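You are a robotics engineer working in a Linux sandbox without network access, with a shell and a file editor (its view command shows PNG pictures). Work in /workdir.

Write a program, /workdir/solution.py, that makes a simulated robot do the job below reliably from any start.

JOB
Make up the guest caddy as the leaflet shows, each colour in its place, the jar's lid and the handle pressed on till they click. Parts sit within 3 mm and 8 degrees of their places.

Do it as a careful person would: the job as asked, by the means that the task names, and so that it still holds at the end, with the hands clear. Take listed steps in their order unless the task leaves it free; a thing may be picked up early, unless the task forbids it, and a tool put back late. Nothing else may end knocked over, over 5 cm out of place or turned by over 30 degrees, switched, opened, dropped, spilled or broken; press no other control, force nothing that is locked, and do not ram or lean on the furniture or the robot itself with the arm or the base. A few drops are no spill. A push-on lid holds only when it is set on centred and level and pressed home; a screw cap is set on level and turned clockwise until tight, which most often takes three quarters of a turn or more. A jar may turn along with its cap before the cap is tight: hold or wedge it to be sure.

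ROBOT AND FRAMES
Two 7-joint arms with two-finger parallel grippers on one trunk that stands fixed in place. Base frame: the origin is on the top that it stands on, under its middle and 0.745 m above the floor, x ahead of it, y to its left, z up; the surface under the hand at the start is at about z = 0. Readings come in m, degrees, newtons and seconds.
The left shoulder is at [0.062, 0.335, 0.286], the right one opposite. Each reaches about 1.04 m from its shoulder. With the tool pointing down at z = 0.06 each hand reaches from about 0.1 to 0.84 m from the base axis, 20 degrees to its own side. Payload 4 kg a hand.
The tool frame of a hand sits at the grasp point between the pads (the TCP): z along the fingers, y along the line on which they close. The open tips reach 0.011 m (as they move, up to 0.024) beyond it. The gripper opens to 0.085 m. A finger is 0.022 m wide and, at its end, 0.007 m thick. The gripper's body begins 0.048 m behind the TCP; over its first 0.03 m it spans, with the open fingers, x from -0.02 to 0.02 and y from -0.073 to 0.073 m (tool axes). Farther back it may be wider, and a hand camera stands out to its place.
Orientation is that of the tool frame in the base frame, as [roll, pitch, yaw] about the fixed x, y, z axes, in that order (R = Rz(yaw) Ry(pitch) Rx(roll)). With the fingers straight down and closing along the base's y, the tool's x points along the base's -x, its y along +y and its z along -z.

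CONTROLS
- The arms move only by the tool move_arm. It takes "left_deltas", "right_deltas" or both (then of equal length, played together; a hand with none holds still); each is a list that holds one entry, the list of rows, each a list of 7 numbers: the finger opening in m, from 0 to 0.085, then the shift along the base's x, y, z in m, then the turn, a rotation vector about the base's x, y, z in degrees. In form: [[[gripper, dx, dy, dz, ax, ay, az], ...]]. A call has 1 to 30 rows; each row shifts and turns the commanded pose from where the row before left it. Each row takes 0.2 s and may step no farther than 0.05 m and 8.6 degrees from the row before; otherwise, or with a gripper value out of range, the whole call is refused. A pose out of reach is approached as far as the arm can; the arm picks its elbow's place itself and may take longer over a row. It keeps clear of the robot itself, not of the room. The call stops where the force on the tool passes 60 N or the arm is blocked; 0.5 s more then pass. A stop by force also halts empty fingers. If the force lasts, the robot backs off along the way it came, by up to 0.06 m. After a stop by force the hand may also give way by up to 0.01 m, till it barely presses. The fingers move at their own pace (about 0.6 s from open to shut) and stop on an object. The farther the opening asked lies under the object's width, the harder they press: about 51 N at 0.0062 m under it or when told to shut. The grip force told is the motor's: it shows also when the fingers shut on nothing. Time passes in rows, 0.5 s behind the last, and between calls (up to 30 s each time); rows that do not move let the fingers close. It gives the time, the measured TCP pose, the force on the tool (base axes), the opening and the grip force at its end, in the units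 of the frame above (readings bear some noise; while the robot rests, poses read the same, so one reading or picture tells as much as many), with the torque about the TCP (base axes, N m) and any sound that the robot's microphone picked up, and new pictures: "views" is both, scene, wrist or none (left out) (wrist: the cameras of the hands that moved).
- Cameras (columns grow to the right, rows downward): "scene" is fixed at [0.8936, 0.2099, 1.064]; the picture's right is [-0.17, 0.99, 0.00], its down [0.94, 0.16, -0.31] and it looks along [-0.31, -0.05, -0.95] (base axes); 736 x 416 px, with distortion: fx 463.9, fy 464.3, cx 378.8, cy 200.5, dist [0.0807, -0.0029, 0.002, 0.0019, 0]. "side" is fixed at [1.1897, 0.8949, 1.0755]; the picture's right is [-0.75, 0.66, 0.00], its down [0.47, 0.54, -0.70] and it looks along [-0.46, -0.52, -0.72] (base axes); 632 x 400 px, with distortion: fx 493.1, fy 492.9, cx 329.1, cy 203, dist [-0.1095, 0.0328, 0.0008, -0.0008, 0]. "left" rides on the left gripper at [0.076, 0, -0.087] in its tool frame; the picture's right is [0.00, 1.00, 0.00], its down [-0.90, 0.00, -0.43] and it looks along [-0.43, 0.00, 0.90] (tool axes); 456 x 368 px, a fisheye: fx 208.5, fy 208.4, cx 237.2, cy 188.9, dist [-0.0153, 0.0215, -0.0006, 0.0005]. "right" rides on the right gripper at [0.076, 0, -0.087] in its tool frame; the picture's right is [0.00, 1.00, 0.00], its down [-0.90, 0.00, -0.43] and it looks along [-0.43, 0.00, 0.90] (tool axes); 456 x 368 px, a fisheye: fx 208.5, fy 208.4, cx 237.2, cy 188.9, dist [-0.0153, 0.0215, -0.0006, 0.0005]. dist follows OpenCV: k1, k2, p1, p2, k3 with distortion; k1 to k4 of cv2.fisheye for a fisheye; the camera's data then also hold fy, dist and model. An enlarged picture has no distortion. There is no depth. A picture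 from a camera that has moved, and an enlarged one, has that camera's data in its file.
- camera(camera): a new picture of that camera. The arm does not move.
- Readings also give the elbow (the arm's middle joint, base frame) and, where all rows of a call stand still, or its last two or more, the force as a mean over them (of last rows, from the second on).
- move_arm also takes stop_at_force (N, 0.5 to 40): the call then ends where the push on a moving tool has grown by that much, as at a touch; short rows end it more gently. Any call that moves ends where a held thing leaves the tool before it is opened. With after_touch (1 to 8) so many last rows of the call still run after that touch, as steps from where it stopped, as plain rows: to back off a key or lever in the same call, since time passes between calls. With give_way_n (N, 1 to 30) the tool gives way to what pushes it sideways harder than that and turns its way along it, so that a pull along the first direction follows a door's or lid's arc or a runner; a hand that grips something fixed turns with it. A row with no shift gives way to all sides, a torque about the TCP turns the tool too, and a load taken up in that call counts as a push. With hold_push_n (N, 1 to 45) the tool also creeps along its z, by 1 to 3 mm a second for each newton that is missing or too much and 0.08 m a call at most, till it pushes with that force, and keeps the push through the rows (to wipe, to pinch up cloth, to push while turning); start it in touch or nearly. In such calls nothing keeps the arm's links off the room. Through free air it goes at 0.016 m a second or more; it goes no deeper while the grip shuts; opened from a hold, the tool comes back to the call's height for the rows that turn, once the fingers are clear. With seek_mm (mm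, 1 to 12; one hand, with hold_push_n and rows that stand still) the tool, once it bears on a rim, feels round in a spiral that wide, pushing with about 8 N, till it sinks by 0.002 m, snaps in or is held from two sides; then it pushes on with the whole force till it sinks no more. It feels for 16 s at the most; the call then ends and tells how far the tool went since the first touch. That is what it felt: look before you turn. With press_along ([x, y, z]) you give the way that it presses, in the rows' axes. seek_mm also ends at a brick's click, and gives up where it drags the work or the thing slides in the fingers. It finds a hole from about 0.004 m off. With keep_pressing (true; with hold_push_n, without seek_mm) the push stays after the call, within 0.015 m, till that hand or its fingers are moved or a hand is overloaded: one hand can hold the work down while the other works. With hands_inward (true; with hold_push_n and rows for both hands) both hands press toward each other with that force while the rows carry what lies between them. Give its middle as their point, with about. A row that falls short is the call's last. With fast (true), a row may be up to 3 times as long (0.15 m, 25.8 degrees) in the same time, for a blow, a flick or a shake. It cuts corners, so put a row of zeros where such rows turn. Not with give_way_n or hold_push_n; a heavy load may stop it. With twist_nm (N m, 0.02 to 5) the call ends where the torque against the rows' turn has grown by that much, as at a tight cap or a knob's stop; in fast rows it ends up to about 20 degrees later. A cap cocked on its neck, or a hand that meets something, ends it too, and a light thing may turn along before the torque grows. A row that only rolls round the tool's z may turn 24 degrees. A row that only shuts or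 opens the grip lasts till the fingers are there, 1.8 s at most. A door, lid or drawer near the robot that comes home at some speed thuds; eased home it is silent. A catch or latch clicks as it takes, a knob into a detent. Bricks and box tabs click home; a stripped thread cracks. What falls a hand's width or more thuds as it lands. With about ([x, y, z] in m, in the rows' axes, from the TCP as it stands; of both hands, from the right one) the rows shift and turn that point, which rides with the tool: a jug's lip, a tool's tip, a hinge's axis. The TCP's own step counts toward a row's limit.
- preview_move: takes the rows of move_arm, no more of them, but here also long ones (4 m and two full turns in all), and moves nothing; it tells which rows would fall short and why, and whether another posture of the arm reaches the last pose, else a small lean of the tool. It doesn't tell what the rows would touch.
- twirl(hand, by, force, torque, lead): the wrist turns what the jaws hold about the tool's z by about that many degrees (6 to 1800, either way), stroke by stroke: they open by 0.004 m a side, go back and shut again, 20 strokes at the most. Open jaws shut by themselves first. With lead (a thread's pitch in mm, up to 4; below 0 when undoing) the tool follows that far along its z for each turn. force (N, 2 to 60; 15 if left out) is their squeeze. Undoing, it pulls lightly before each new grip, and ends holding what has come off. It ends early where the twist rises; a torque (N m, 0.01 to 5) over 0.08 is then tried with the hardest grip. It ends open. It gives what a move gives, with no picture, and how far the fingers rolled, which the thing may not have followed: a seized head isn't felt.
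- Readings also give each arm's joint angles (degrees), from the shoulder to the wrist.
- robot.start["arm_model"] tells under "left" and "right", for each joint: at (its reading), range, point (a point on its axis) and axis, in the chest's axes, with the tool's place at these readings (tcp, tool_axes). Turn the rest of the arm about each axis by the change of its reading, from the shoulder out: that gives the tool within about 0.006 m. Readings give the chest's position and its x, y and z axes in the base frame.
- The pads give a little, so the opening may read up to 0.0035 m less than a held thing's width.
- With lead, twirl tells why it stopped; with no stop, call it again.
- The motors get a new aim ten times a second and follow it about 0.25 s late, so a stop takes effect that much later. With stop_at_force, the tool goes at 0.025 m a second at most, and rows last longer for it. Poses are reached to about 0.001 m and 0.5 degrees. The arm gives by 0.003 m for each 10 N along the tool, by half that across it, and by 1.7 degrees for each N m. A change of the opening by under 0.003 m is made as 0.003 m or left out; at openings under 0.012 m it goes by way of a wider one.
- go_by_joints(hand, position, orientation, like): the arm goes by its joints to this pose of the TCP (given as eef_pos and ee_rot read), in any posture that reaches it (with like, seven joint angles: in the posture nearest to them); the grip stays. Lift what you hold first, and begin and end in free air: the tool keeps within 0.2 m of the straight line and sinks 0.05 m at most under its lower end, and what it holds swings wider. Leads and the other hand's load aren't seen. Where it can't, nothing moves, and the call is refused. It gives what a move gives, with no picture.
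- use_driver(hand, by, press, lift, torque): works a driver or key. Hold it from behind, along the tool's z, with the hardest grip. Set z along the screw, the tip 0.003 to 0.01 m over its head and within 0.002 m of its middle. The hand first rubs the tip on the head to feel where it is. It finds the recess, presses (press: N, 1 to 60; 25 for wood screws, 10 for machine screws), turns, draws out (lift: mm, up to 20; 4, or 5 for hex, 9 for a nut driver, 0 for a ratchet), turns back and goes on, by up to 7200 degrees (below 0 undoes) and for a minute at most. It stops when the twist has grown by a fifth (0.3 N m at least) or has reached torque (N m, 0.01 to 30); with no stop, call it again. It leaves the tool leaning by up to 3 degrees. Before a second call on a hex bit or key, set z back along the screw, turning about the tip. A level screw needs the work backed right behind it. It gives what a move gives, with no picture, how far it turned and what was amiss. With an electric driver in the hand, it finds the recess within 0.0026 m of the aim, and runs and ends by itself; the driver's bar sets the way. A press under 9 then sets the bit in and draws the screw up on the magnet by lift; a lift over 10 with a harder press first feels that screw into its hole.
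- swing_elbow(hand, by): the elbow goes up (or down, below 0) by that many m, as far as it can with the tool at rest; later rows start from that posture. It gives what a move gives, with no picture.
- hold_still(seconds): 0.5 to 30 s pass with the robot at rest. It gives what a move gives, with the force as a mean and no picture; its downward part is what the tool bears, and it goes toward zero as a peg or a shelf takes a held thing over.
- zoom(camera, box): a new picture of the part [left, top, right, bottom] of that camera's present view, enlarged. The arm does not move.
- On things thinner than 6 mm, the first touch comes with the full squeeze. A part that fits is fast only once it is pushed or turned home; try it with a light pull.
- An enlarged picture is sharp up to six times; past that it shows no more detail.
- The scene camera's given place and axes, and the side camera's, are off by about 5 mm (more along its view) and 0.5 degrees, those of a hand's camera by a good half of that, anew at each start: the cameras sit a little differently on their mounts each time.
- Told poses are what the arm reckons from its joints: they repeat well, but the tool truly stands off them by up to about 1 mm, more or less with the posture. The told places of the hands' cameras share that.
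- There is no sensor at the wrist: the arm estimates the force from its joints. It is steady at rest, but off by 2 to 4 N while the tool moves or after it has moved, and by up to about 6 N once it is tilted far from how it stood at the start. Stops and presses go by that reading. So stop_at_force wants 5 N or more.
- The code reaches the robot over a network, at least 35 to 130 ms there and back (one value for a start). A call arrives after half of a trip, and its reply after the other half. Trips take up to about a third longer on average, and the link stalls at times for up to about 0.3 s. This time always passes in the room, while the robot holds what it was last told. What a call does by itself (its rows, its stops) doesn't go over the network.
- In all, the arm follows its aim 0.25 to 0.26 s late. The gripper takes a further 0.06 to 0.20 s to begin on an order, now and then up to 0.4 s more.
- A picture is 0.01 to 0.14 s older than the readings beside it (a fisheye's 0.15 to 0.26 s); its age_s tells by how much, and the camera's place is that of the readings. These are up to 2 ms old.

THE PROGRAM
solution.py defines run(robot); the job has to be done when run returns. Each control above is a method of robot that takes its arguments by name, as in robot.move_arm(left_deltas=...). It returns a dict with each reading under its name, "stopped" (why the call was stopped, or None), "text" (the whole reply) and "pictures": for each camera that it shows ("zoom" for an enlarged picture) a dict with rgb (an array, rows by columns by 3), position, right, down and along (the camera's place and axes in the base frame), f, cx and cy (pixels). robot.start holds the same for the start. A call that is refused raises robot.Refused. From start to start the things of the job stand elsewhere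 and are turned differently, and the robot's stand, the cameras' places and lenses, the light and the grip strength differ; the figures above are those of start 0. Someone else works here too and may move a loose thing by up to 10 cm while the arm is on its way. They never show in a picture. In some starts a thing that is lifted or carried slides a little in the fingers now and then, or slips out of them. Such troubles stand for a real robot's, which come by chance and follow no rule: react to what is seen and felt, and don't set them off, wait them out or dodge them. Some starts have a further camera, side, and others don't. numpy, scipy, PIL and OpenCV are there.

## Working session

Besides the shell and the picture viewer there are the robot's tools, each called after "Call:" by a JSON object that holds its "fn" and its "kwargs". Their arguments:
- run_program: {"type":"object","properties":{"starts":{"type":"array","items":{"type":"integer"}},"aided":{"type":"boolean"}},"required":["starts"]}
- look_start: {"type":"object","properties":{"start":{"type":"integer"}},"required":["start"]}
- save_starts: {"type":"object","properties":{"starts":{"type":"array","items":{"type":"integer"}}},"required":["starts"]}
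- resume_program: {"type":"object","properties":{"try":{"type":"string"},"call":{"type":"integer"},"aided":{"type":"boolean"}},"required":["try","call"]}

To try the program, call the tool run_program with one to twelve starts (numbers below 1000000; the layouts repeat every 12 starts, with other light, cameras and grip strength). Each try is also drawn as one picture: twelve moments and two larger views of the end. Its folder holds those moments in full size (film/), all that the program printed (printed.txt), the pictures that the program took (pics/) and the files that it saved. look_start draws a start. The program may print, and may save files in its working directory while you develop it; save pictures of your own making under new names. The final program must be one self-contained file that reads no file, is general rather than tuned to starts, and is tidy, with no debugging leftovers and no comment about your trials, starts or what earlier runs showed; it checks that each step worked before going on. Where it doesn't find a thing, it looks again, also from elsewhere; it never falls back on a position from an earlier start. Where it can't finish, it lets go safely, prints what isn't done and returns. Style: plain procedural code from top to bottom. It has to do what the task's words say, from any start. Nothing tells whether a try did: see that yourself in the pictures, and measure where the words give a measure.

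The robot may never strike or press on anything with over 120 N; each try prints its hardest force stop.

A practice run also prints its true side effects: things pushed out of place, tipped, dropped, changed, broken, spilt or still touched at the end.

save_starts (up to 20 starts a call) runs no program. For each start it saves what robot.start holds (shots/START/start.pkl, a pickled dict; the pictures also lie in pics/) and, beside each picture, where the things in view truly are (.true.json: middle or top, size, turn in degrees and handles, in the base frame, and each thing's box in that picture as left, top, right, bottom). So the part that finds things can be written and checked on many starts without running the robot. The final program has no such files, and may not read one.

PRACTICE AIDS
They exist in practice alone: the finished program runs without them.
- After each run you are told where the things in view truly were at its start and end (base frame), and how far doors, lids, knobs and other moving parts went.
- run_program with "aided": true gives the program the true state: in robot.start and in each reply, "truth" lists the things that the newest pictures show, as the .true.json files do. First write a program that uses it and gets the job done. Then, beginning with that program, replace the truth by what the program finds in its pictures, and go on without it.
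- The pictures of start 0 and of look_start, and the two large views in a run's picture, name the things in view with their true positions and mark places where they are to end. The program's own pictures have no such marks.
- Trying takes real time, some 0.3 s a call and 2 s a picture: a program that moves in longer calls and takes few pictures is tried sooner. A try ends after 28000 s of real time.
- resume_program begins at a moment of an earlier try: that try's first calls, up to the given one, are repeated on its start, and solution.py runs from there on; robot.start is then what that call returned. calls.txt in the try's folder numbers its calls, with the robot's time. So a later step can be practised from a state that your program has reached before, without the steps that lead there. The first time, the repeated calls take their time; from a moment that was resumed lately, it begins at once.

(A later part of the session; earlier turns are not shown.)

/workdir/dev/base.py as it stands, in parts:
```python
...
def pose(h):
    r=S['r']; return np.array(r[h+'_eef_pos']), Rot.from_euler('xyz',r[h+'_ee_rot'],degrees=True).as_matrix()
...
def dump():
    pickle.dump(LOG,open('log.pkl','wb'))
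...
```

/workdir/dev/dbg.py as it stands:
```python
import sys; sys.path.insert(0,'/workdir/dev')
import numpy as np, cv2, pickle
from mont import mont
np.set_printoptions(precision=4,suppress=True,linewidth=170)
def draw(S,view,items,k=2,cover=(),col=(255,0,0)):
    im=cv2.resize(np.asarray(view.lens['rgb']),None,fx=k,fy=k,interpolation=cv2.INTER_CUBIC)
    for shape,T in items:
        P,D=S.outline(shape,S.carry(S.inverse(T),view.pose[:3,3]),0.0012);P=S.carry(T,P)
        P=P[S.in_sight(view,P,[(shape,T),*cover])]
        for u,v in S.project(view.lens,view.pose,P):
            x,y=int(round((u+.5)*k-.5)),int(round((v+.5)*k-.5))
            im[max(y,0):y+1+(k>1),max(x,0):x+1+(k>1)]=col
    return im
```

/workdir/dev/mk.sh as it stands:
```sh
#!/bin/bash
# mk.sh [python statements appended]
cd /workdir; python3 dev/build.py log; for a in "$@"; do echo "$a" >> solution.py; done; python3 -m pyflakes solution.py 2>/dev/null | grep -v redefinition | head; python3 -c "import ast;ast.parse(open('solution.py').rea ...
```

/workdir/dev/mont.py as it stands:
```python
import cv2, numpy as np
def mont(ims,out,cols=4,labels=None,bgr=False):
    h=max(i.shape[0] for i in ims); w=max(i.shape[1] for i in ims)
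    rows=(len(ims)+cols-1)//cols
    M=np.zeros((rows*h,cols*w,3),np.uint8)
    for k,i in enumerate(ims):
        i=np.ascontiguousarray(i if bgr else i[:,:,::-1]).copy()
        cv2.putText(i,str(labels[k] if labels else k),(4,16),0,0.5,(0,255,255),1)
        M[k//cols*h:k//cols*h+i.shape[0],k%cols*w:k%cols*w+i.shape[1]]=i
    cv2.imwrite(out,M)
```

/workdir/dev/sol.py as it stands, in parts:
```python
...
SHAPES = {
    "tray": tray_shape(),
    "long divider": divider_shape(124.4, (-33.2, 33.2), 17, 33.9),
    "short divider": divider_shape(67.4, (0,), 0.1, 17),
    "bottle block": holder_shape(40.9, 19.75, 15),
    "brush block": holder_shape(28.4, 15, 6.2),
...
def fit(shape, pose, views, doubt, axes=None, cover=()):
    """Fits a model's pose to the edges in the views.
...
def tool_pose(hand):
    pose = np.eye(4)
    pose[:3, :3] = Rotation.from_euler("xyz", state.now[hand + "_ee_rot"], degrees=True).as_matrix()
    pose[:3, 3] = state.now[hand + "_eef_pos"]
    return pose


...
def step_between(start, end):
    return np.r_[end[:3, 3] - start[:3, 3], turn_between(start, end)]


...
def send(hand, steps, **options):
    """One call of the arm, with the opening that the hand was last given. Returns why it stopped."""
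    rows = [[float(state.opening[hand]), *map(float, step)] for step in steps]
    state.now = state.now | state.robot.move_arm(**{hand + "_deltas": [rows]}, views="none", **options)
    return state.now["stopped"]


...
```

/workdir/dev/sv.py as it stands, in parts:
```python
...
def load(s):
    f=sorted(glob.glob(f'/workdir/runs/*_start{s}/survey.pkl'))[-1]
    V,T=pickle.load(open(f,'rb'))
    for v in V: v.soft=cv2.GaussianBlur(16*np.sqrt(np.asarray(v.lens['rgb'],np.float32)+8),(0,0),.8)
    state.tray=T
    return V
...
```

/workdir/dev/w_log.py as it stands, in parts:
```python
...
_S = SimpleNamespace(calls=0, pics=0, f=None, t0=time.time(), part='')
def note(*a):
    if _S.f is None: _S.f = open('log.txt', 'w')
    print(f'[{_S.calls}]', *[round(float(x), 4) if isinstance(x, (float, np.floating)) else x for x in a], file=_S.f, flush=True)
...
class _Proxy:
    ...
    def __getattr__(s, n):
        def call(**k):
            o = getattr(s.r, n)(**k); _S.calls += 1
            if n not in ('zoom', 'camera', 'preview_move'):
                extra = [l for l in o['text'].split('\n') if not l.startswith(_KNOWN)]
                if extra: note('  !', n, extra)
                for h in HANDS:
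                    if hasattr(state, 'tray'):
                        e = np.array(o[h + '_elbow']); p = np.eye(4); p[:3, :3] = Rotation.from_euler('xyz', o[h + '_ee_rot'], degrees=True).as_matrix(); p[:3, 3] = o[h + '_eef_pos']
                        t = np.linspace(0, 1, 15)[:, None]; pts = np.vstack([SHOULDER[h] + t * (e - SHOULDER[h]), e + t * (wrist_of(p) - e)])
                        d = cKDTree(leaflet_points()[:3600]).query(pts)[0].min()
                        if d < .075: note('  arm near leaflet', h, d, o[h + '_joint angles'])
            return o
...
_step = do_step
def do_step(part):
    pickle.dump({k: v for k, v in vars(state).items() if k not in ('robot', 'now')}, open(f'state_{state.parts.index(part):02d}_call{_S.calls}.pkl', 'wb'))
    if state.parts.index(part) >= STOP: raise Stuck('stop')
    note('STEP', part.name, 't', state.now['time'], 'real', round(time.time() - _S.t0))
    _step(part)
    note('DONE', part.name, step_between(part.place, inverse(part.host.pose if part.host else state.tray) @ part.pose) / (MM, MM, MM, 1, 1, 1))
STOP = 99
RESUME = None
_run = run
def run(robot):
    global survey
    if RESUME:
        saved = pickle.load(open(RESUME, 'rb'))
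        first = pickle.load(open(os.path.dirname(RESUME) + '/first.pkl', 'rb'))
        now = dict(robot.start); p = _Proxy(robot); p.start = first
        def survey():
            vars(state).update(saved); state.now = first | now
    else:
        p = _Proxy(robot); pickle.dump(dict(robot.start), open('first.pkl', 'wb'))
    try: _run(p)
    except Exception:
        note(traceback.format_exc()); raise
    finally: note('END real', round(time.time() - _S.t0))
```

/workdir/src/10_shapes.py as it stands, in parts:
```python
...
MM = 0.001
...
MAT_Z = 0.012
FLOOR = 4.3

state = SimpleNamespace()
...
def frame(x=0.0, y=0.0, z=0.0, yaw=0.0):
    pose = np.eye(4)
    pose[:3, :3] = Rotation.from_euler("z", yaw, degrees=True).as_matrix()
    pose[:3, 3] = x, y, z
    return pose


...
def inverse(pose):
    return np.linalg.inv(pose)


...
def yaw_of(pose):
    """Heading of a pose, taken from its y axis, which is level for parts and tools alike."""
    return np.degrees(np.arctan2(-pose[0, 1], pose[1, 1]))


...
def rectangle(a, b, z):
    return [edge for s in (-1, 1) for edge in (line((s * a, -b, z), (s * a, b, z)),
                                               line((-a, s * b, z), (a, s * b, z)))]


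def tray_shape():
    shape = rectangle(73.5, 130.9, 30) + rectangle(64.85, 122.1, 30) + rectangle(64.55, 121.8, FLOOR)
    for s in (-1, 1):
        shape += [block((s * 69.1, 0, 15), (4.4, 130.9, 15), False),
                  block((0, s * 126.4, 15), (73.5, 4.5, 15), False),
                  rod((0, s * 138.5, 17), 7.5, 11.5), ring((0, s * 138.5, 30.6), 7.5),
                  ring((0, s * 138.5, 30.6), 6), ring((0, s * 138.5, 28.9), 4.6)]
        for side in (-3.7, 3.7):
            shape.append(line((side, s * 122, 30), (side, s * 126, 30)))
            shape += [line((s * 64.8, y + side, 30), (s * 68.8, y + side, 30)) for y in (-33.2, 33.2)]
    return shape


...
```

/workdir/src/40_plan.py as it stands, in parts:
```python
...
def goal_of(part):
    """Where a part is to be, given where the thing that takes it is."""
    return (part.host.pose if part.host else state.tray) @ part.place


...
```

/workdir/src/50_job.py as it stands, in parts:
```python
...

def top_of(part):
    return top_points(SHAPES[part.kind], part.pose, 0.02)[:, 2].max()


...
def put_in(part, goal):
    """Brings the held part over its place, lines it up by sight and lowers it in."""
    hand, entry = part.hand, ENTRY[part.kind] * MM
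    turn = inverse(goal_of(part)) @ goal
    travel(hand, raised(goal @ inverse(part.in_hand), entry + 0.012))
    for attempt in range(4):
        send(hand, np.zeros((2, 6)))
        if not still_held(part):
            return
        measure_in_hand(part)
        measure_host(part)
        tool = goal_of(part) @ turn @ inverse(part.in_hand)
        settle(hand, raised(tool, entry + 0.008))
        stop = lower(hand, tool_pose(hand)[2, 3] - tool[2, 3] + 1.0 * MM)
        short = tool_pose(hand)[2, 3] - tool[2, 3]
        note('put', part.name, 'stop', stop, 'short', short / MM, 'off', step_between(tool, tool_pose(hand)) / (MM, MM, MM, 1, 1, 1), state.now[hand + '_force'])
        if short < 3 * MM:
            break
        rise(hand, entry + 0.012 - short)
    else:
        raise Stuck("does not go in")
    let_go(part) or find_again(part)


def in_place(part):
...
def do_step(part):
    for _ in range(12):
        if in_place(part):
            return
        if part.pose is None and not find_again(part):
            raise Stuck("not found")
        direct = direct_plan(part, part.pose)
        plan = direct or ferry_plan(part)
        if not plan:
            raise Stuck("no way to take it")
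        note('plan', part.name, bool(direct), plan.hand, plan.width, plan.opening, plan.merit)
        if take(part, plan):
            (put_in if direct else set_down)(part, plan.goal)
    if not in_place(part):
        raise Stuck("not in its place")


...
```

```bash
cd /workdir && python3 - <<'E'
import re
def sub(f,a,b,n=1):
    s=open(f).read(); assert a in s,(f,a); open(f,'w').write(s.replace(a,b) if n==0 else s.replace(a,b,n))
sub('src/10_shapes.py','FLOOR = 4.3','FLOOR = 5.3')
sub('src/10_shapes.py','rectangle(64.55, 121.8, FLOOR)','rectangle(64.55, 121.8, 4.8)')
sub('src/40_plan.py','35.2','35.5',0)
sub('src/50_job.py','''        if short < 3 * MM:
            break
''','''        if part.kind in CLICKS and short < 9 * MM:
            send(hand, np.zeros((12, 6)), hold_push_n=45)
            note('pressed', step_between(tool, tool_pose(hand)) / (MM, MM, MM, 1, 1, 1), state.now['text'])
            break
        if short < 3 * MM:
            break
''')
sub('src/50_job.py','''

def top_of''','''CLICKS = ("lid", "handle")


def top_of''')
sub('src/50_job.py','''        if in_place(part):
            return
        if part.pose is None''','''        if in_place(part):
            part.pose = frame(*part.pose[:2, 3], goal_of(part)[2, 3], yaw_of(part.pose))
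            return
        if part.pose is None''')
sub('dev/w_log.py','''            vars(state).update(saved); state.now = first | now
''','''            fresh = state.parts
            vars(state).update(saved); state.now = first | now
            for a, b in zip(state.parts, fresh):
                a.place = b.place
                for k, v in vars(b).items(): vars(a).setdefault(k, v)
''')
sub('dev/w_log.py',"    _step(part)\n    note('DONE', part.name, step_between(part.place, inverse(part.host.pose if part.host else state.tray) @ part.pose) / (MM, MM, MM, 1, 1, 1))\n","    _step(part)\n_in = in_place\ndef in_place(part):\n    r = _in(part)\n    if part.pose is not None:\n        d = step_between(part.place, inverse(part.host.pose if part.host else state.tray) @ part.pose) / (MM, MM, MM, 1, 1, 1)\n        if np.abs(d[:3]).max() < 25: note('PLACE', part.name, r, d)\n    return r\n")
sub('dev/w_log.py',"if extra: note('  !', n, extra)","extra = [l.split('; the commanded')[0].replace('the force on the tool changed by as much as was asked', 'touch') for l in extra]\n                if extra: note('  !', n, extra)")
sub('src/50_job.py',"'stop', stop, 'short'","'short'")
sub('dev/w_log.py',"now = dict(robot.start); p = _Proxy(robot); p.start = first","now = dict(robot.start); p = _Proxy(robot); p.start = first; _S.calls = int(RESUME.split('call')[1][:-4]); pickle.dump(first, open('first.pkl', 'wb'))")
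E
dev/mk.sh "RESUME='/workdir/runs/010_start0/state_06_call182.pkl'"
```

```text
(no output)
```

Call:
{"fn": "resume_program", "kwargs": {"try": "010_start0", "call": 182}}

```text
start 0: the program ran to its end; ended at 1200 s after 513 calls; force stops 0; side effects: none; picture: runs/011_start0/film.png
truly, at the start (base frame, m): long divider middle [0.668, 0.21, 0.029], turned 90.0 degrees; short divider middle [0.605, -0.045, 0.029], turned 90.0 degrees; short divider middle [0.605, 0.465, 0.029], turned 90.0 degrees; bottle block middle [0.437, 0.005, 0.034], turned 90.0 degrees; bottle block middle [0.437, 0.415, 0.034], turned 90.0 degrees; toothbrush block middle [0.437, -0.095, 0.034], turned 90.0 degrees; soap dish middle [0.667, -0.11, 0.034], turned 174.0 degrees; lavender soap middle [0.665, -0.03, 0.023], turned 90.0 degrees; travel shampoo bottle middle [0.562, -0.194, 0.054], turned 146.0 degrees; travel conditioner bottle middle [0.688, 0.553, 0.054], turned 137.0 degrees; travel body wash bottle middle [0.644, -0.179, 0.054], turned -74.0 degrees; travel lotion bottle middle [0.492, -0.188, 0.054], turned -65.0 degrees; travel toothbrush middle [0.428, 0.554, 0.076], turned 90.0 degrees; travel toothbrush middle [0.478, 0.602, 0.076], turned 90.0 degrees; bath cap carton middle [0.437, 0.502, 0.047], turned 90.0 degrees; nail kit carton middle [0.522, 0.406, 0.047], turned 90.0 degrees
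truly, at the end (base frame, m): long divider middle [0.545, 0.211, 0.035], turned 90.0 degrees; short divider middle [0.545, 0.177, 0.035], turned -180.0 degrees; short divider middle [0.546, 0.243, 0.035], turned 0.0 degrees; bottle block middle [0.513, 0.132, 0.04], turned 89.0 degrees; bottle block middle [0.514, 0.29, 0.04], turned -90.0 degrees; toothbrush block middle [0.51, 0.21, 0.04], turned 90.0 degrees; soap dish middle [0.58, 0.132, 0.04], turned 90.0 degrees; lavender soap middle [0.665, -0.03, 0.023], turned 90.0 degrees; travel shampoo bottle middle [0.512, 0.112, 0.06], turned 176.0 degrees; travel conditioner bottle middle [0.513, 0.152, 0.06], turned 62.0 degrees; travel body wash bottle middle [0.513, 0.309, 0.06], turned -14.0 degrees; travel lotion bottle middle [0.513, 0.27, 0.06], turned -81.0 degrees; travel toothbrush middle [0.514, 0.195, 0.082], turned 90.0 degrees; travel toothbrush middle [0.513, 0.225, 0.082], turned 88.0 degrees; bath cap carton middle [0.437, 0.502, 0.047], turned 90.0 degrees; nail kit carton middle [0.522, 0.406, 0.047], turned 90.0 degrees
Not done: not in its place
```

```bash
cd /workdir && cut -c1-200 runs/011_start0/log.txt
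```

```text
[182] STEP long divider t 349.1 real 378
[182] PLACE long divider True [-0.42 -0.3   0.04 -0.03  0.46  0.03]
[182] STEP left short divider t 349.1 real 378
[182] PLACE left short divider True [ 0.65 -0.19  0.6  -0.39 -0.36  0.31]
[182] STEP right short divider t 349.1 real 378
[182] PLACE right short divider True [  -0.05   -0.82    0.42    0.15   -0.7  -179.78]
[182] STEP left bottle block t 349.1 real 378
[182] PLACE left bottle block True [ 0.26  0.33 -0.3   0.1   0.05 -0.35]
[182] STEP right bottle block t 349.1 real 378
[182] PLACE right bottle block True [  0.75  -0.12  -0.52   0.15  -0.37 179.6 ]
[182] STEP toothbrush block t 349.1 real 378
[182] PLACE toothbrush block True [ 0.86  0.34 -0.2   0.75  0.02  0.02]
[182] STEP soap dish t 349.1 real 378
[182] plan soap dish False right 0.082 0.085 14.583
[188]    fit 1 take dish 0.85 [-1.18  1.42 -1.81 -0.57 -0.17  0.16]
[196]    fit 2 measure_in_hand dish 0.93 [-1.24 -0.2   0.34  0.17 -0.35  0.08]
[202]    fit 3 let_go dish 0.89 [ 0.48  0.46  0.21  0.27  0.65 -0.17]
[202] plan soap dish True left 0.082 0.085 15.0797
[208]    fit 4 take dish 0.93 [-0.04 -0.74  0.32 -0.07  0.34  0.11]
[220]    fit 5 measure_in_hand dish 0.9 [ 0.35  0.23 -0.38 -0.01 -0.1  -0.11]
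[221]    fit 6 measure_host tray 0.94 [-0.69  0.47  0.46  0.03 -0.01  0.04]
[227] put soap dish short -0.8672 off [ 0.68  0.04 -0.87 -0.01  0.29  0.27] [-0.2, 1.1, -1.5]
[231]    fit 7 let_go dish 0.95 [ 0.66 -0.17  0.11 -0.01  0.03 -0.09]
[231] PLACE soap dish True [ 1.1  -0.14 -0.76 -0.02  0.32  0.17]
[231] STEP green bottle t 437.4 real 484
[231] plan green bottle True right 0.027 0.04 14.8191
[235]    fit 8 take bottle 0.9 [-0.35  2.96 -0.93  0.26  0.09 -0.  ]
[242]    fit 9 measure_in_hand bottle 0.65 [-0.33 -0.22  0.03 -0.46  0.34  0.  ]
[242]    fit 10 measure_in_hand bottle 0.79 [-0.62 -0.66  0.48 -1.03  0.48  0.02]
[243]    fit 11 measure_host bottle block 0.88 [-0.08  1.18 -0.5  -0.02 -0.04 -0.07]
[249] put green bottle short -0.8533 off [-0.05  0.47 -0.85  0.02  0.24  0.04] [0.6, -0.2, 2.0]
[253]    fit 12 let_go bottle 0.91 [ 0.42 -0.72  0.11 -0.37 -0.46  0.  ]
[253] PLACE green bottle True [ 0.07 -0.22 -0.74 -0.4  -0.13 30.04]
[253] STEP yellow bottle t 482.2 real 549
[253] plan yellow bottle True left 0.027 0.04 14.3547
[258]    fit 13 take bottle 0.96 [-1.91 -1.39 -0.09  0.07  0.27 -0.  ]
[270]    fit 14 measure_in_hand bottle 0.96 [-0.51  0.22 -0.11  0.38  0.24 -0.01]
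[271]    fit 15 measure_host bottle block 0.92 [ 0.28 -0.58  0.15 -0.06 -0.04  0.32]
[277] put yellow bottle short 0.6232 off [ 0.7  -0.76  0.62  0.04  0.15 -0.05] [0.5, 0.1, 4.6]
[281]    fit 16 let_go bottle 0.9 [ 0.51  0.25 -0.28  0.18 -0.07  0.  ]
[281] PLACE yellow bottle True [  1.02  -0.46   0.34   0.13   0.21 -75.05]
[281] STEP blue bottle t 539.2 real 623
[281] plan blue bottle False right 0.027 0.04 15.185
[286]    fit 17 take bottle 0.95 [-0.52  2.73 -0.34  0.05  0.12 -0.  ]
[294]    fit 18 measure_in_hand bottle 0.93 [-0.39 -0.34  0.39 -0.45  0.07 -0.  ]
[300]    fit 19 let_go bottle 0.97 [ 0.    0.72 -0.57  0.12  0.14 -0.  ]
[300] plan blue bottle True left 0.027 0.04 15.326
[306]    fit 20 take bottle 0.94 [ 0.2  -0.92  0.02  0.17  0.03 -0.  ]
[313]    fit 21 measure_in_hand bottle 0.92 [-0.4   0.59 -0.21 -0.19  0.22  0.  ]
[314]    fit 22 measure_host bottle block 0.88 [-0.    0.27  0.15  0.01 -0.02  0.06]
[320] put blue bottle short -0.8466 off [-0.43  0.25 -0.85 -0.28 -0.17 -0.1 ] [-0.1, 0.6, 1.3]
[324]    fit 23 let_go bottle 0.87 [ 0.38 -0.36 -0.27  0.15  0.11 -0.  ]
[324] PLACE blue bottle True [  -0.16    0.45   -1.12    0.02    0.17 -120.1 ]
[324] STEP pink bottle t 628.5 real 723
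[324] plan pink bottle True left 0.027 0.04 14.6882
[327]    fit 24 take bottle 0.9 [ 0.66  1.4   0.45  0.22  0.18 -0.  ]
[339]    fit 25 measure_in_hand bottle 0.91 [-0.5  -0.22  0.79  0.31  0.18 -0.  ]
[340]    fit 26 measure_host bottle block 0.93 [ 0.59 -0.46  0.27  0.    0.01 -0.07]
[346] put pink bottle short -0.696 off [ 0.18 -0.01 -0.7   0.37 -0.06 -0.03] [-0.2, -0.5, 1.6]
[350]    fit 27 let_go bottle 0.81 [ 0.23  0.26 -0.06  0.01 -0.16  0.  ]
[350] PLACE pink bottle True [ -0.48  -0.72  -0.75   0.24   0.58 164.97]
[350] STEP teal toothbrush t 673.8 real 778
[350] plan teal toothbrush True left 0.0092 0.0222 15.7932
[353]    fit 28 take brush 0.88 [-0.29 -1.63  0.23 -0.01  0.03 -3.59]
[363]    fit 29 measure_in_hand brush 0.9 [-0.09  0.07  0.24  0.08  0.36  0.03]
[364]    fit 30 measure_host brush block 0.76 [ 0.37 -0.36  0.39  0.01 -0.03 -0.11]
[370] put teal toothbrush short -0.0713 off [ 0.37 -0.46 -0.07  0.27  0.5  -0.12] [0.2, 0.2, 3.6]
[374]    fit 31 let_go brush 0.96 [-0.17 -0.12  1.   -0.25 -0.32 -0.12]
[374] PLACE teal toothbrush True [-0.96  0.03  0.93  0.02  0.18 -0.24]
[374] STEP red toothbrush t 712.3 real 836
[374] plan red toothbrush True left 0.0092 0.0222 15.7901
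[377]    fit 32 take brush 0.91 [-0.24 -2.04  0.12  0.18  0.05 -1.15]
[388]    fit 33 measure_in_hand brush 0.89 [-0.08  0.06  0.37  0.14  0.25  0.04]
[389]    fit 34 measure_host brush block 0.82 [-1.63  0.38 -0.3  -0.01 -0.03 -1.1 ]
[395] put red toothbrush short 0.2834 off [-0.25  0.27  0.28 -0.38  0.06 -0.01] [0.5, 0.2, 3.3]
[399]    fit 35 let_go brush 0.97 [ 0.04 -0.09  0.46  0.59 -0.04  0.04]
[399] PLACE red toothbrush True [-0.32 -0.69  0.74  0.21  0.02  0.02]
[399] STEP jar t 753.5 real 896
[399] plan jar True left 0.055 0.068 14.6002
[402]    fit 36 take jar 0.96 [ 0.72 -2.37  2.55  0.13 -0.03  0.  ]
[411]    fit 37 measure_in_hand jar 0.88 [ 0.41  0.19  0.59 -0.01  0.19  0.  ]
[412]    fit 38 measure_host tray 0.89 [ 0.11 -0.45 -0.11  0.    0.    0.06]
[418] put jar short 2.1543 off [ 1.61 -0.06  2.15 -0.04 -0.04 -0.16] [1.2, -0.8, 4.9]
[422]    fit 39 let_go jar 0.95 [-0.    0.31  0.7  -0.05 -0.04  0.  ]
[422] PLACE jar False [  1.65   0.21   2.86  -0.04  -0.12 -60.16]
[422] plan jar True left 0.055 0.068 14.0325
[425]    fit 40 take jar 0.93 [ 0.33  0.39  0.18  0.05  0.04 -0.  ]
[432]    fit 41 measure_in_hand jar 0.91 [-0.09  0.01  0.71  0.02  0.13 -0.  ]
[433]    fit 42 measure_host tray 0.92 [ 0.02  0.16 -0.14  0.01  0.    0.01]
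[439]   ! move_arm ['stopped in row 24 (left hand): touch']
[439] put jar short 2.6689 off [ 0.89 -0.58  2.67 -0.08  0.15 -0.07] [0.4, 0.8, 0.5]
[443]    fit 43 let_go jar 0.94 [-0.93  0.35  0.45 -0.06 -0.17  0.  ]
[443] PLACE jar False [ -0.21  -0.33   3.12  -0.09  -0.13 -90.07]
[443] plan jar True left 0.055 0.068 13.2878
[446]    fit 44 take jar 0.88 [ 0.31  0.63  0.23  0.13  0.04 -0.  ]
[458]    fit 45 measure_in_hand jar 0.95 [ 0.35 -0.18  1.13  0.03  0.2   0.  ]
[459]    fit 46 measure_host tray 0.89 [ 0.05 -0.02 -0.1   0.    0.   -0.  ]
[465]   ! move_arm ['stopped in row 24 (left hand): touch']
[465] put jar short 2.7222 off [ 0.37  0.18  2.72 -0.15  0.21  0.23] [-0.1, 1.9, 1.6]
[469]    fit 47 let_go jar 0.94 [-0.16  0.23  0.61  0.09 -0.27  0.  ]
[469] PLACE jar False [  -0.04    0.25    3.33    0.03   -0.1  -119.77]
[469] plan jar True left 0.055 0.068 12.7779
[472]    fit 48 take jar 0.91 [ 0.3   0.55 -0.15  0.06  0.02 -0.  ]
[484]    fit 49 measure_in_hand jar 0.9 [ 0.21 -0.02  0.61 -0.05  0.19  0.  ]
[485]    fit 50 measure_host tray 0.92 [ 0.04 -0.43 -0.03 -0.    0.    0.02]
[487]   ! move_arm ['stopped in row 24 (left hand): touch']
[487] put jar short 2.6963 off [ 0.14 -0.22  2.7   0.14 -0.01  0.01] [0.6, 1.2, -1.2]
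[491]    fit 51 let_go jar 0.95 [ 0.2   0.43  0.41 -0.21 -0.09  0.  ]
[491] PLACE jar False [   0.36    0.39    3.11    0.11   -0.13 -149.99]
[491] plan jar True left 0.055 0.068 12.6362
[494]    fit 52 take jar 0.93 [ 0.2   0.4   0.16  0.05  0.05 -0.  ]
[506]    fit 53 measure_in_hand jar 0.91 [-0.42 -0.14  0.35 -0.01  0.17 -0.  ]
[507]    fit 54 measure_host tray 0.89 [ 0.05  0.28 -0.04  0.01 -0.   -0.01]
[513]   ! move_arm ['stopped in row 24 (left hand): touch']
[513] put jar short 2.9563 off [ 1.46 -0.06  2.96 -0.05  0.2   0.22] [-0.3, 0.6, 0.1]
[517]    fit 55 let_go jar 0.96 [-1.04 -0.41  0.11 -0.07 -0.18  0.  ]
[517] PLACE jar False [   0.19   -0.52    3.06   -0.03   -0.18 -179.78]
[517] plan jar True left 0.055 0.068 12.4124
[520]    fit 56 take jar 0.91 [ 0.53  0.83  0.17  0.13 -0.05  0.  ]
[532]    fit 57 measure_in_hand jar 0.94 [-0.6  -0.08  0.5   0.01 -0.01  0.  ]
[533]    fit 58 measure_host tray 0.94 [-0.16  0.08 -0.06  0.01 -0.    0.01]
[539]   ! move_arm ['stopped in row 24 (left hand): touch']
[539] put jar short 2.7994 off [ 0.08 -0.16  2.8  -0.09 -0.18  0.2 ] [0.1, -0.8, 1.1]
[543]    fit 59 let_go jar 0.95 [-0.03 -0.05  0.5  -0.01  0.05 -0.  ]
[543] PLACE jar False [  0.25  -0.3    3.3   -0.21   0.08 150.2 ]
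[543] plan jar True left 0.055 0.068 12.2008
[546]    fit 60 take jar 0.92 [ 0.31  0.44  0.11  0.08  0.09 -0.  ]
[558]    fit 61 measure_in_hand jar 0.9 [-0.04  0.14  0.2  -0.06  0.1   0.  ]
[559]    fit 62 measure_host tray 0.92 [ 0.07 -0.39  0.14 -0.   -0.   -0.  ]
[565]   ! move_arm ['stopped in row 24 (left hand): touch']
[565] put jar short 3.1642 off [ 0.86 -0.03  3.16 -0.09  0.08  0.2 ] [1.2, -1.3, 0.8]
[568]    fit 63 measure_in_hand jar 0.91 [-0.18 -0.23  0.37  0.05  0.21 -0.01]
[569]    fit 64 measure_host tray 0.93 [ 0.09  0.3  -0.12  0.    0.   -0.01]
[575]   ! move_arm ['stopped in row 24 (left hand): touch']
[575] put jar short 2.9144 off [ 0.01 -0.43  2.91  0.   -0.32  0.21] [1.1, -1.1, -0.7]
[579]    fit 65 let_go jar 0.94 [-0.22 -0.07  0.35 -0.09  0.2  -0.  ]
[579] PLACE jar False [  0.17  -0.48   3.27  -0.18   0.02 120.21]
[579] plan jar True left 0.055 0.068 12.2505
[582]    fit 66 take jar 0.91 [ 0.41  0.64 -0.03  0.03  0.09 -0.  ]
[594]    fit 67 measure_in_hand jar 0.9 [-0.26 -0.07  0.48 -0.08  0.07 -0.  ]
[595]    fit 68 measure_host tray 0.96 [-0.17 -0.02 -0.02  0.   -0.    0.02]
[598]   ! move_arm ['stopped in row 24 (left hand): touch']
[598] put jar short 2.5707 off [ 0.52 -0.53  2.57 -0.06 -0.08 -0.1 ] [-1.0, 0.3, -1.2]
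[602]    fit 69 let_go jar 0.95 [ 0.32 -0.    0.55 -0.13  0.02 -0.  ]
[602] PLACE jar False [ 0.93 -0.58  3.12 -0.19  0.1  89.9 ]
[602] plan jar True left 0.055 0.068 12.1151
[605]    fit 70 take jar 0.9 [-0.01  0.84  0.13  0.17  0.04 -0.  ]
[617]    fit 71 measure_in_hand jar 0.9 [ 0.29  0.39  0.59 -0.15  0.13 -0.  ]
[618]    fit 72 measure_host tray 0.92 [ 0.03 -0.1   0.03  0.    0.    0.02]
[624]   ! move_arm ['stopped in row 24 (left hand): touch']
[624] put jar short 2.7269 off [ 1.33 -0.38  2.73 -0.17  0.18  0.17] [-0.9, -0.4, 1.5]
[628]    fit 73 let_go jar 0.94 [-0.11  0.19  0.36  0.14 -0.17  0.  ]
[628] PLACE jar False [  1.01  -0.37   3.09  -0.01   0.04 105.17]
[628] plan jar True left 0.055 0.068 12.2632
[631]    fit 74 take jar 0.93 [ 0.14 -0.18  0.01  0.   -0.07  0.  ]
[638]    fit 75 measure_in_hand jar 0.91 [-0.04 -0.12  0.45 -0.09  0.08 -0.  ]
[639]    fit 76 measure_host tray 0.93 [ 0.09  0.27 -0.08  0.    0.   -0.03]
[645]   ! move_arm ['stopped in row 24 (left hand): touch']
[645] put jar short 2.9236 off [ 0.59 -0.47  2.92 -0.41  0.1   0.01] [1.2, -0.2, -1.2]
[649]    fit 77 let_go jar 0.95 [ 0.14  0.17  0.36  0.21 -0.2   0.  ]
[649] PLACE jar False [ 0.61 -0.77  3.29 -0.24  0.04 75.01]
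[649] plan jar True left 0.055 0.068 12.3678
[652]    fit 78 take jar 0.89 [ 0.14  0.53  0.12  0.13  0.11 -0.  ]
[661]    fit 79 measure_in_hand jar 0.92 [-0.01 -0.14  0.65 -0.03  0.16  0.  ]
[662]    fit 80 measure_host tray 0.94 [-0.06 -0.11 -0.03  0.   -0.   -0.  ]
[668]   ! move_arm ['stopped in row 24 (left hand): touch']
[668] put jar short 2.7833 off [ 1.42  0.22  2.78 -0.21 -0.14  0.21] [0.5, -0.2, -0.1]
[672]    fit 81 let_go jar 0.92 [-0.01 -0.08  0.51  0.07  0.11 -0.  ]
[672] PLACE jar False [ 1.57 -0.09  3.29 -0.15  0.02 45.21]
[672] plan jar True left 0.055 0.068 12.2112
[675]    fit 82 take jar 0.91 [ 0.19  0.63  0.31  0.1   0.02 -0.  ]
[682]    fit 83 measure_in_hand jar 0.95 [-0.26  0.02  0.5  -0.1   0.22  0.  ]
[683]    fit 84 measure_host tray 0.93 [-0.06  0.05  0.02  0.    0.   -0.02]
[689] put jar short 2.9907 off [ 1.29 -0.93  2.99  0.21  0.05 -0.17] [-1.3, 0.1, 4.3]
[693]    fit 85 let_go jar 0.96 [ 0.51 -0.4   0.39 -0.28 -0.05  0.  ]
[693] PLACE jar False [ 1.75 -1.09  3.39 -0.07  0.   14.83]
[695] END real 1471
```

View /workdir/runs/011_start0/film.png

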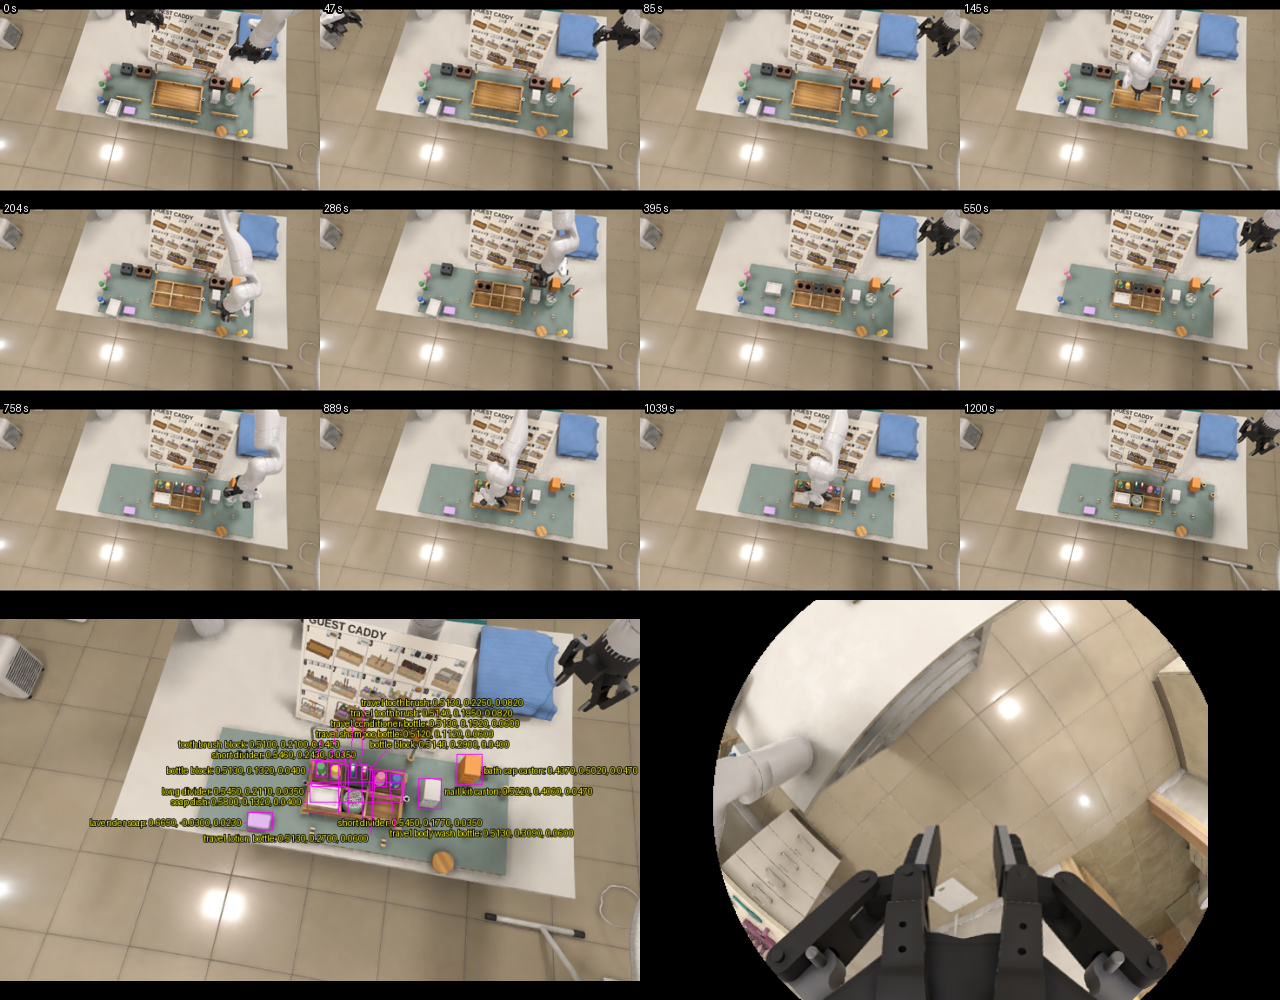

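```bash
cd /workdir/dev && cat fits.py dbg.py; python3 fits.py 011_start0 36,37,39,9,13,15,29,30,1 2>&1 | tail -3
```

```text
import sys,cv2,glob
from mont import mont
d=sorted(glob.glob('/workdir/runs/'+sys.argv[1]))[-1]; ids=[]
for a in sys.argv[2:]:
    ids+=list(range(int(a.split('-')[0]),int(a.split('-')[-1])+1))
ims=[cv2.imread(f'{d}/fits/{i:03d}.jpg') for i in ids]; ids=[i for i,m in zip(ids,ims) if m is not None]
ims=[m if m.shape[1]<=456 else cv2.resize(m,None,fx=456/m.shape[1],fy=456/m.shape[1],interpolation=cv2.INTER_AREA) for m in ims if m is not None]
mont(ims,'/workdir/dev/a.png',min(4,len(ims)),ids,bgr=True)
import sys; sys.path.insert(0,'/workdir/dev')
import numpy as np, cv2, pickle
from mont import mont
np.set_printoptions(precision=4,suppress=True,linewidth=170)
def draw(S,view,items,k=2,cover=(),col=(255,0,0)):
    im=cv2.resize(np.asarray(view.lens['rgb']),None,fx=k,fy=k,interpolation=cv2.INTER_CUBIC)
    for shape,T in items:
        P,D=S.outline(shape,S.carry(S.inverse(T),view.pose[:3,3]),0.0012);P=S.carry(T,P)
        P=P[S.in_sight(view,P,[(shape,T),*cover])]
        for u,v in S.project(view.lens,view.pose,P):
            x,y=int(round((u+.5)*k-.5)),int(round((v+.5)*k-.5))
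            im[max(y,0):y+1+(k>1),max(x,0):x+1+(k>1)]=col
    return im
    ids+=list(range(int(a.split('-')[0]),int(a.split('-')[-1])+1))
                    ~~~^^^^^^^^^^^^^^^^^
ValueError: invalid literal for int() with base 10: '36,37,39,9,13,15,29,30,1'
```

```bash
cd /workdir/dev && python3 fits.py 011_start0 36 37 39 9 13 15 29 30 1 7 31 34
```

```text
(no output)
```

View /workdir/dev/a.png

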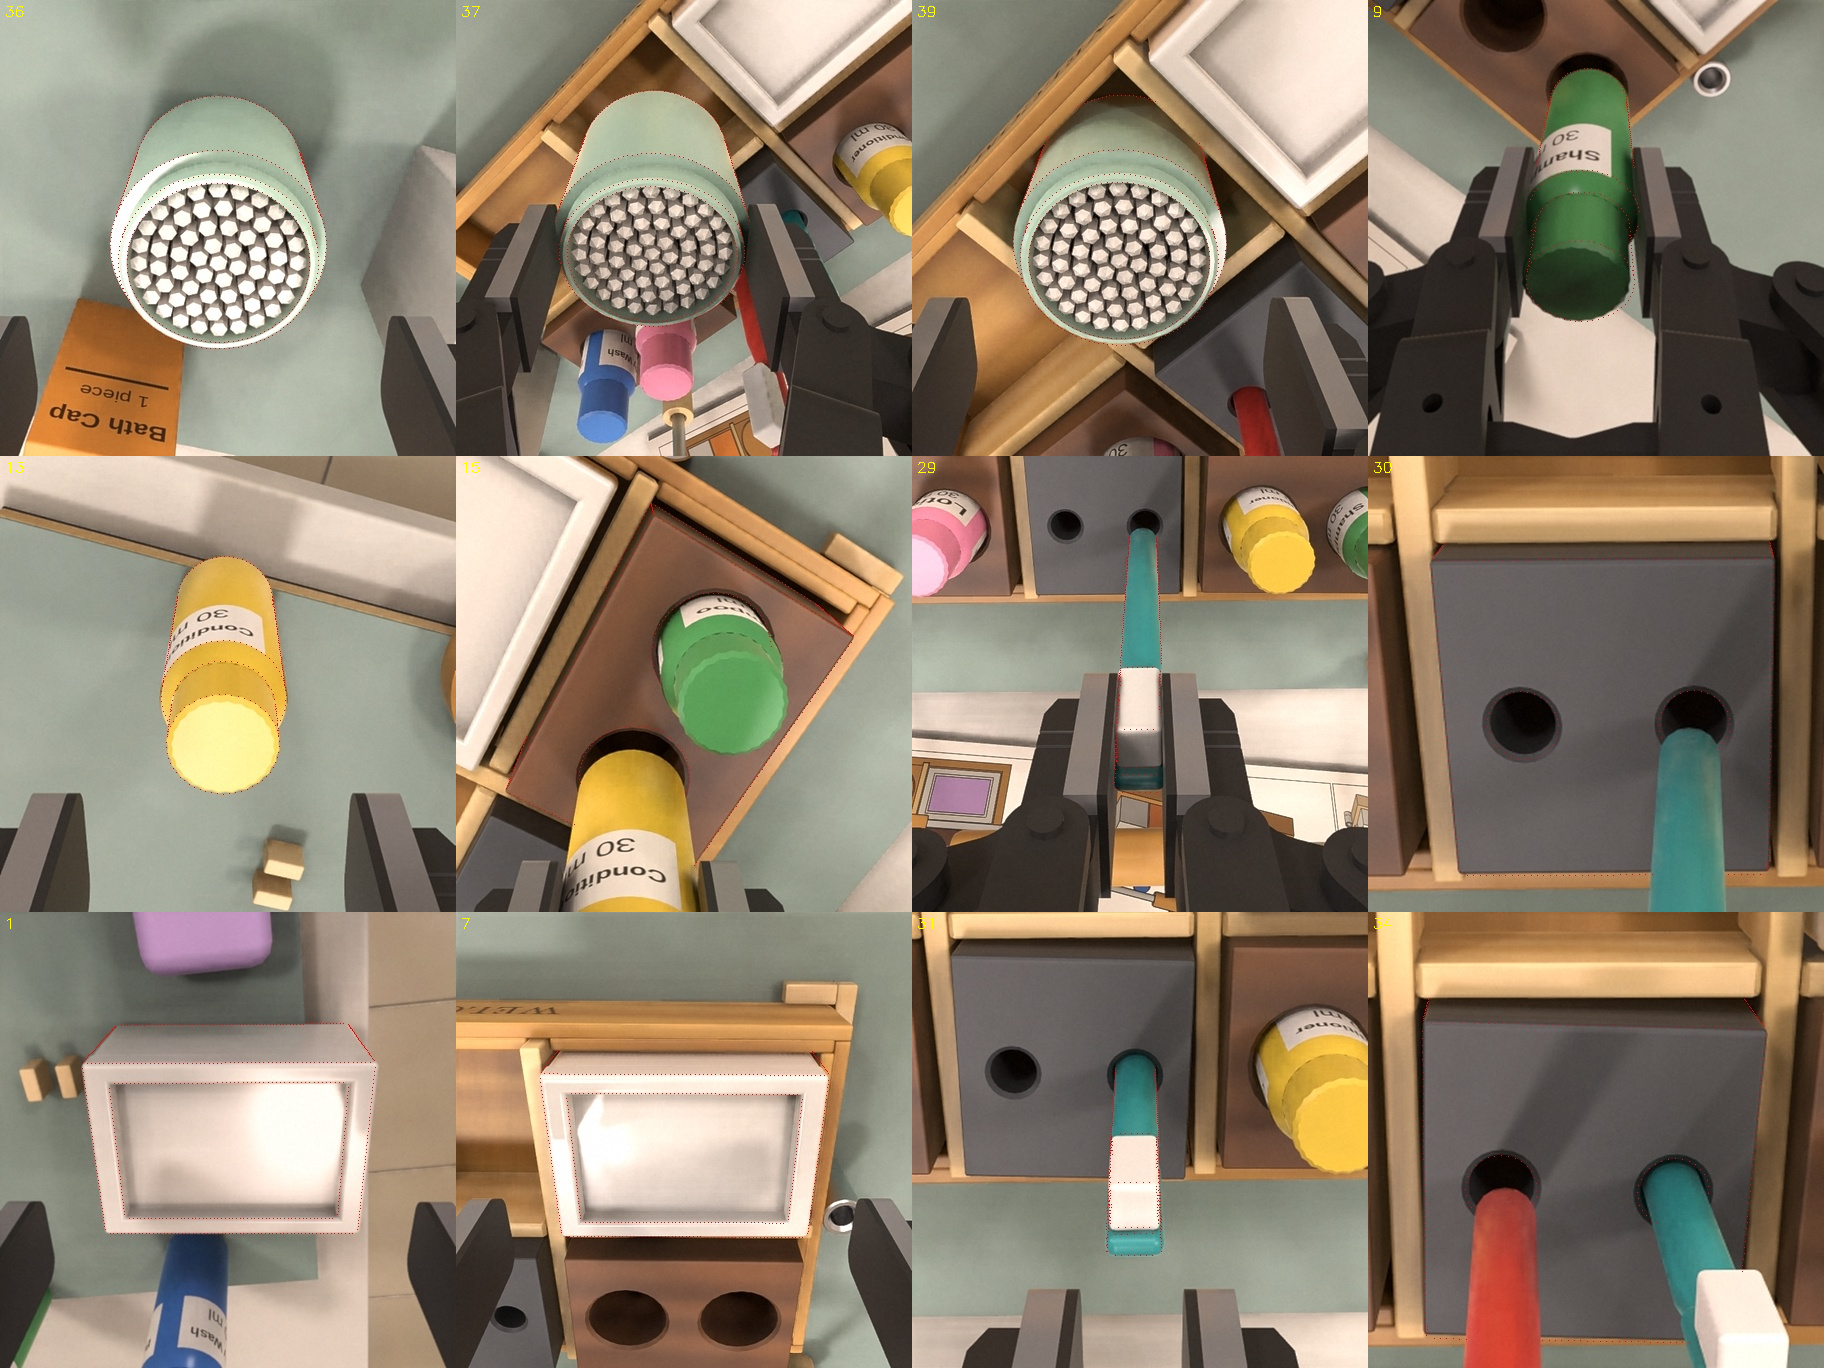

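```bash
cd /workdir/dev && cat > rf.py <<'E'
from sol import *
import sol,pickle,glob,sys,dbg
np.set_printoptions(precision=2,suppress=True,linewidth=200)
def loadfit(run,i):
    name,pose,v,doubt,axes,cover,T=pickle.load(open(f'/workdir/runs/{run}/fits/{i:03d}.pkl','rb'))
    v=SimpleNamespace(**v); v.lens['rgb']=cv2.imdecode(v.lens['rgb'],1); v.soft=cv2.GaussianBlur(16*np.sqrt(np.asarray(v.lens['rgb'],np.float32)+8),(0,0),.8)
    return SimpleNamespace(name=name,pose=pose,view=v,doubt=doubt,axes=axes,cover=cover,T=T)
def scaled(shape,k):
    return [(p[0],*[x*k if not isinstance(x,int) else x for x in p[1:]]) for p in shape]
def rel(F,T):
    A=F.axes if F.axes is not None else frame(*F.pose[:3,3])
    return step_between(inverse(A)@F.pose,inverse(A)@T)/(MM,MM,MM,1,1,1)
E
cat > t1.py <<'E'
from rf import *
for i in (9,18,14,21):
  F=loadfit('011_start0',i)
  for d in ((3,.6,3,.8,3,.8),(3,1.5,3,1.5,3,1),(3,2.5,3,3,3,1)):
    T,s=fit(SHAPES[F.name],F.pose,[F.view],d,F.axes,F.cover); print(i,d,round(s,2),rel(F,T))
for k in (1,1.01,1.02):
  for i in (36,39,43,47):
    F=loadfit('011_start0',i); T,s=fit(scaled(SHAPES['jar'],k),F.T,[F.view],(3,3,5,1,1,0),None,F.cover); print(k,i,round(s,2),T[:3,3]/MM)
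E
python3 t1.py
```

```text
9 (3, 0.6, 3, 0.8, 3, 0.8) 0.65 [ 0.09  0.35  0.02 -0.46  0.34  0.  ]
9 (3, 1.5, 3, 1.5, 3, 1) 0.89 [ 0.03  0.57  0.17 -1.15  0.26  0.  ]
9 (3, 2.5, 3, 3, 3, 1) 0.91 [ 0.03  0.65  0.2  -1.27  0.28  0.  ]
18 (3, 0.6, 3, 0.8, 3, 0.8) 0.93 [-0.31  0.2   0.38 -0.45  0.07 -0.  ]
18 (3, 1.5, 3, 1.5, 3, 1) 0.93 [-0.33  0.28  0.51 -0.63  0.1  -0.  ]
18 (3, 2.5, 3, 3, 3, 1) 0.91 [-0.36  0.33  0.55 -0.7   0.08 -0.  ]
14 (3, 0.6, 3, 0.8, 3, 0.8) 0.96 [-0.2  -0.25 -0.11  0.38  0.24 -0.01]
14 (3, 1.5, 3, 1.5, 3, 1) 0.96 [-0.22 -0.32 -0.1   0.52  0.21 -0.  ]
14 (3, 2.5, 3, 3, 3, 1) 0.96 [-0.2  -0.36 -0.11  0.58  0.21 -0.  ]
21 (3, 0.6, 3, 0.8, 3, 0.8) 0.92 [-0.12  0.83 -0.21 -0.19  0.22  0.  ]
21 (3, 1.5, 3, 1.5, 3, 1) 0.94 [-0.08  0.88 -0.31 -0.11  0.16  0.  ]
21 (3, 2.5, 3, 3, 3, 1) 0.93 [-0.04  0.88 -0.37 -0.1   0.15 -0.  ]
1 36 0.95 [523.78 484.66  15.01]
1 39 0.93 [580.77 210.17  20.92]
1 43 0.94 [578.92 209.81  20.97]
1 47 0.94 [579.15 210.35  21.13]
1.01 36 0.95 [523.04 484.47  13.14]
1.01 39 0.93 [580.27 210.73  19.19]
1.01 43 0.91 [578.39 210.35  19.23]
1.01 47 0.93 [578.62 210.91  19.3 ]
1.02 36 0.95 [522.3  484.29  11.3 ]
1.02 39 0.88 [579.76 211.27  17.37]
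1.02 43 0.91 [577.88 210.9   17.41]
1.02 47 0.92 [578.08 211.46  17.45]
```

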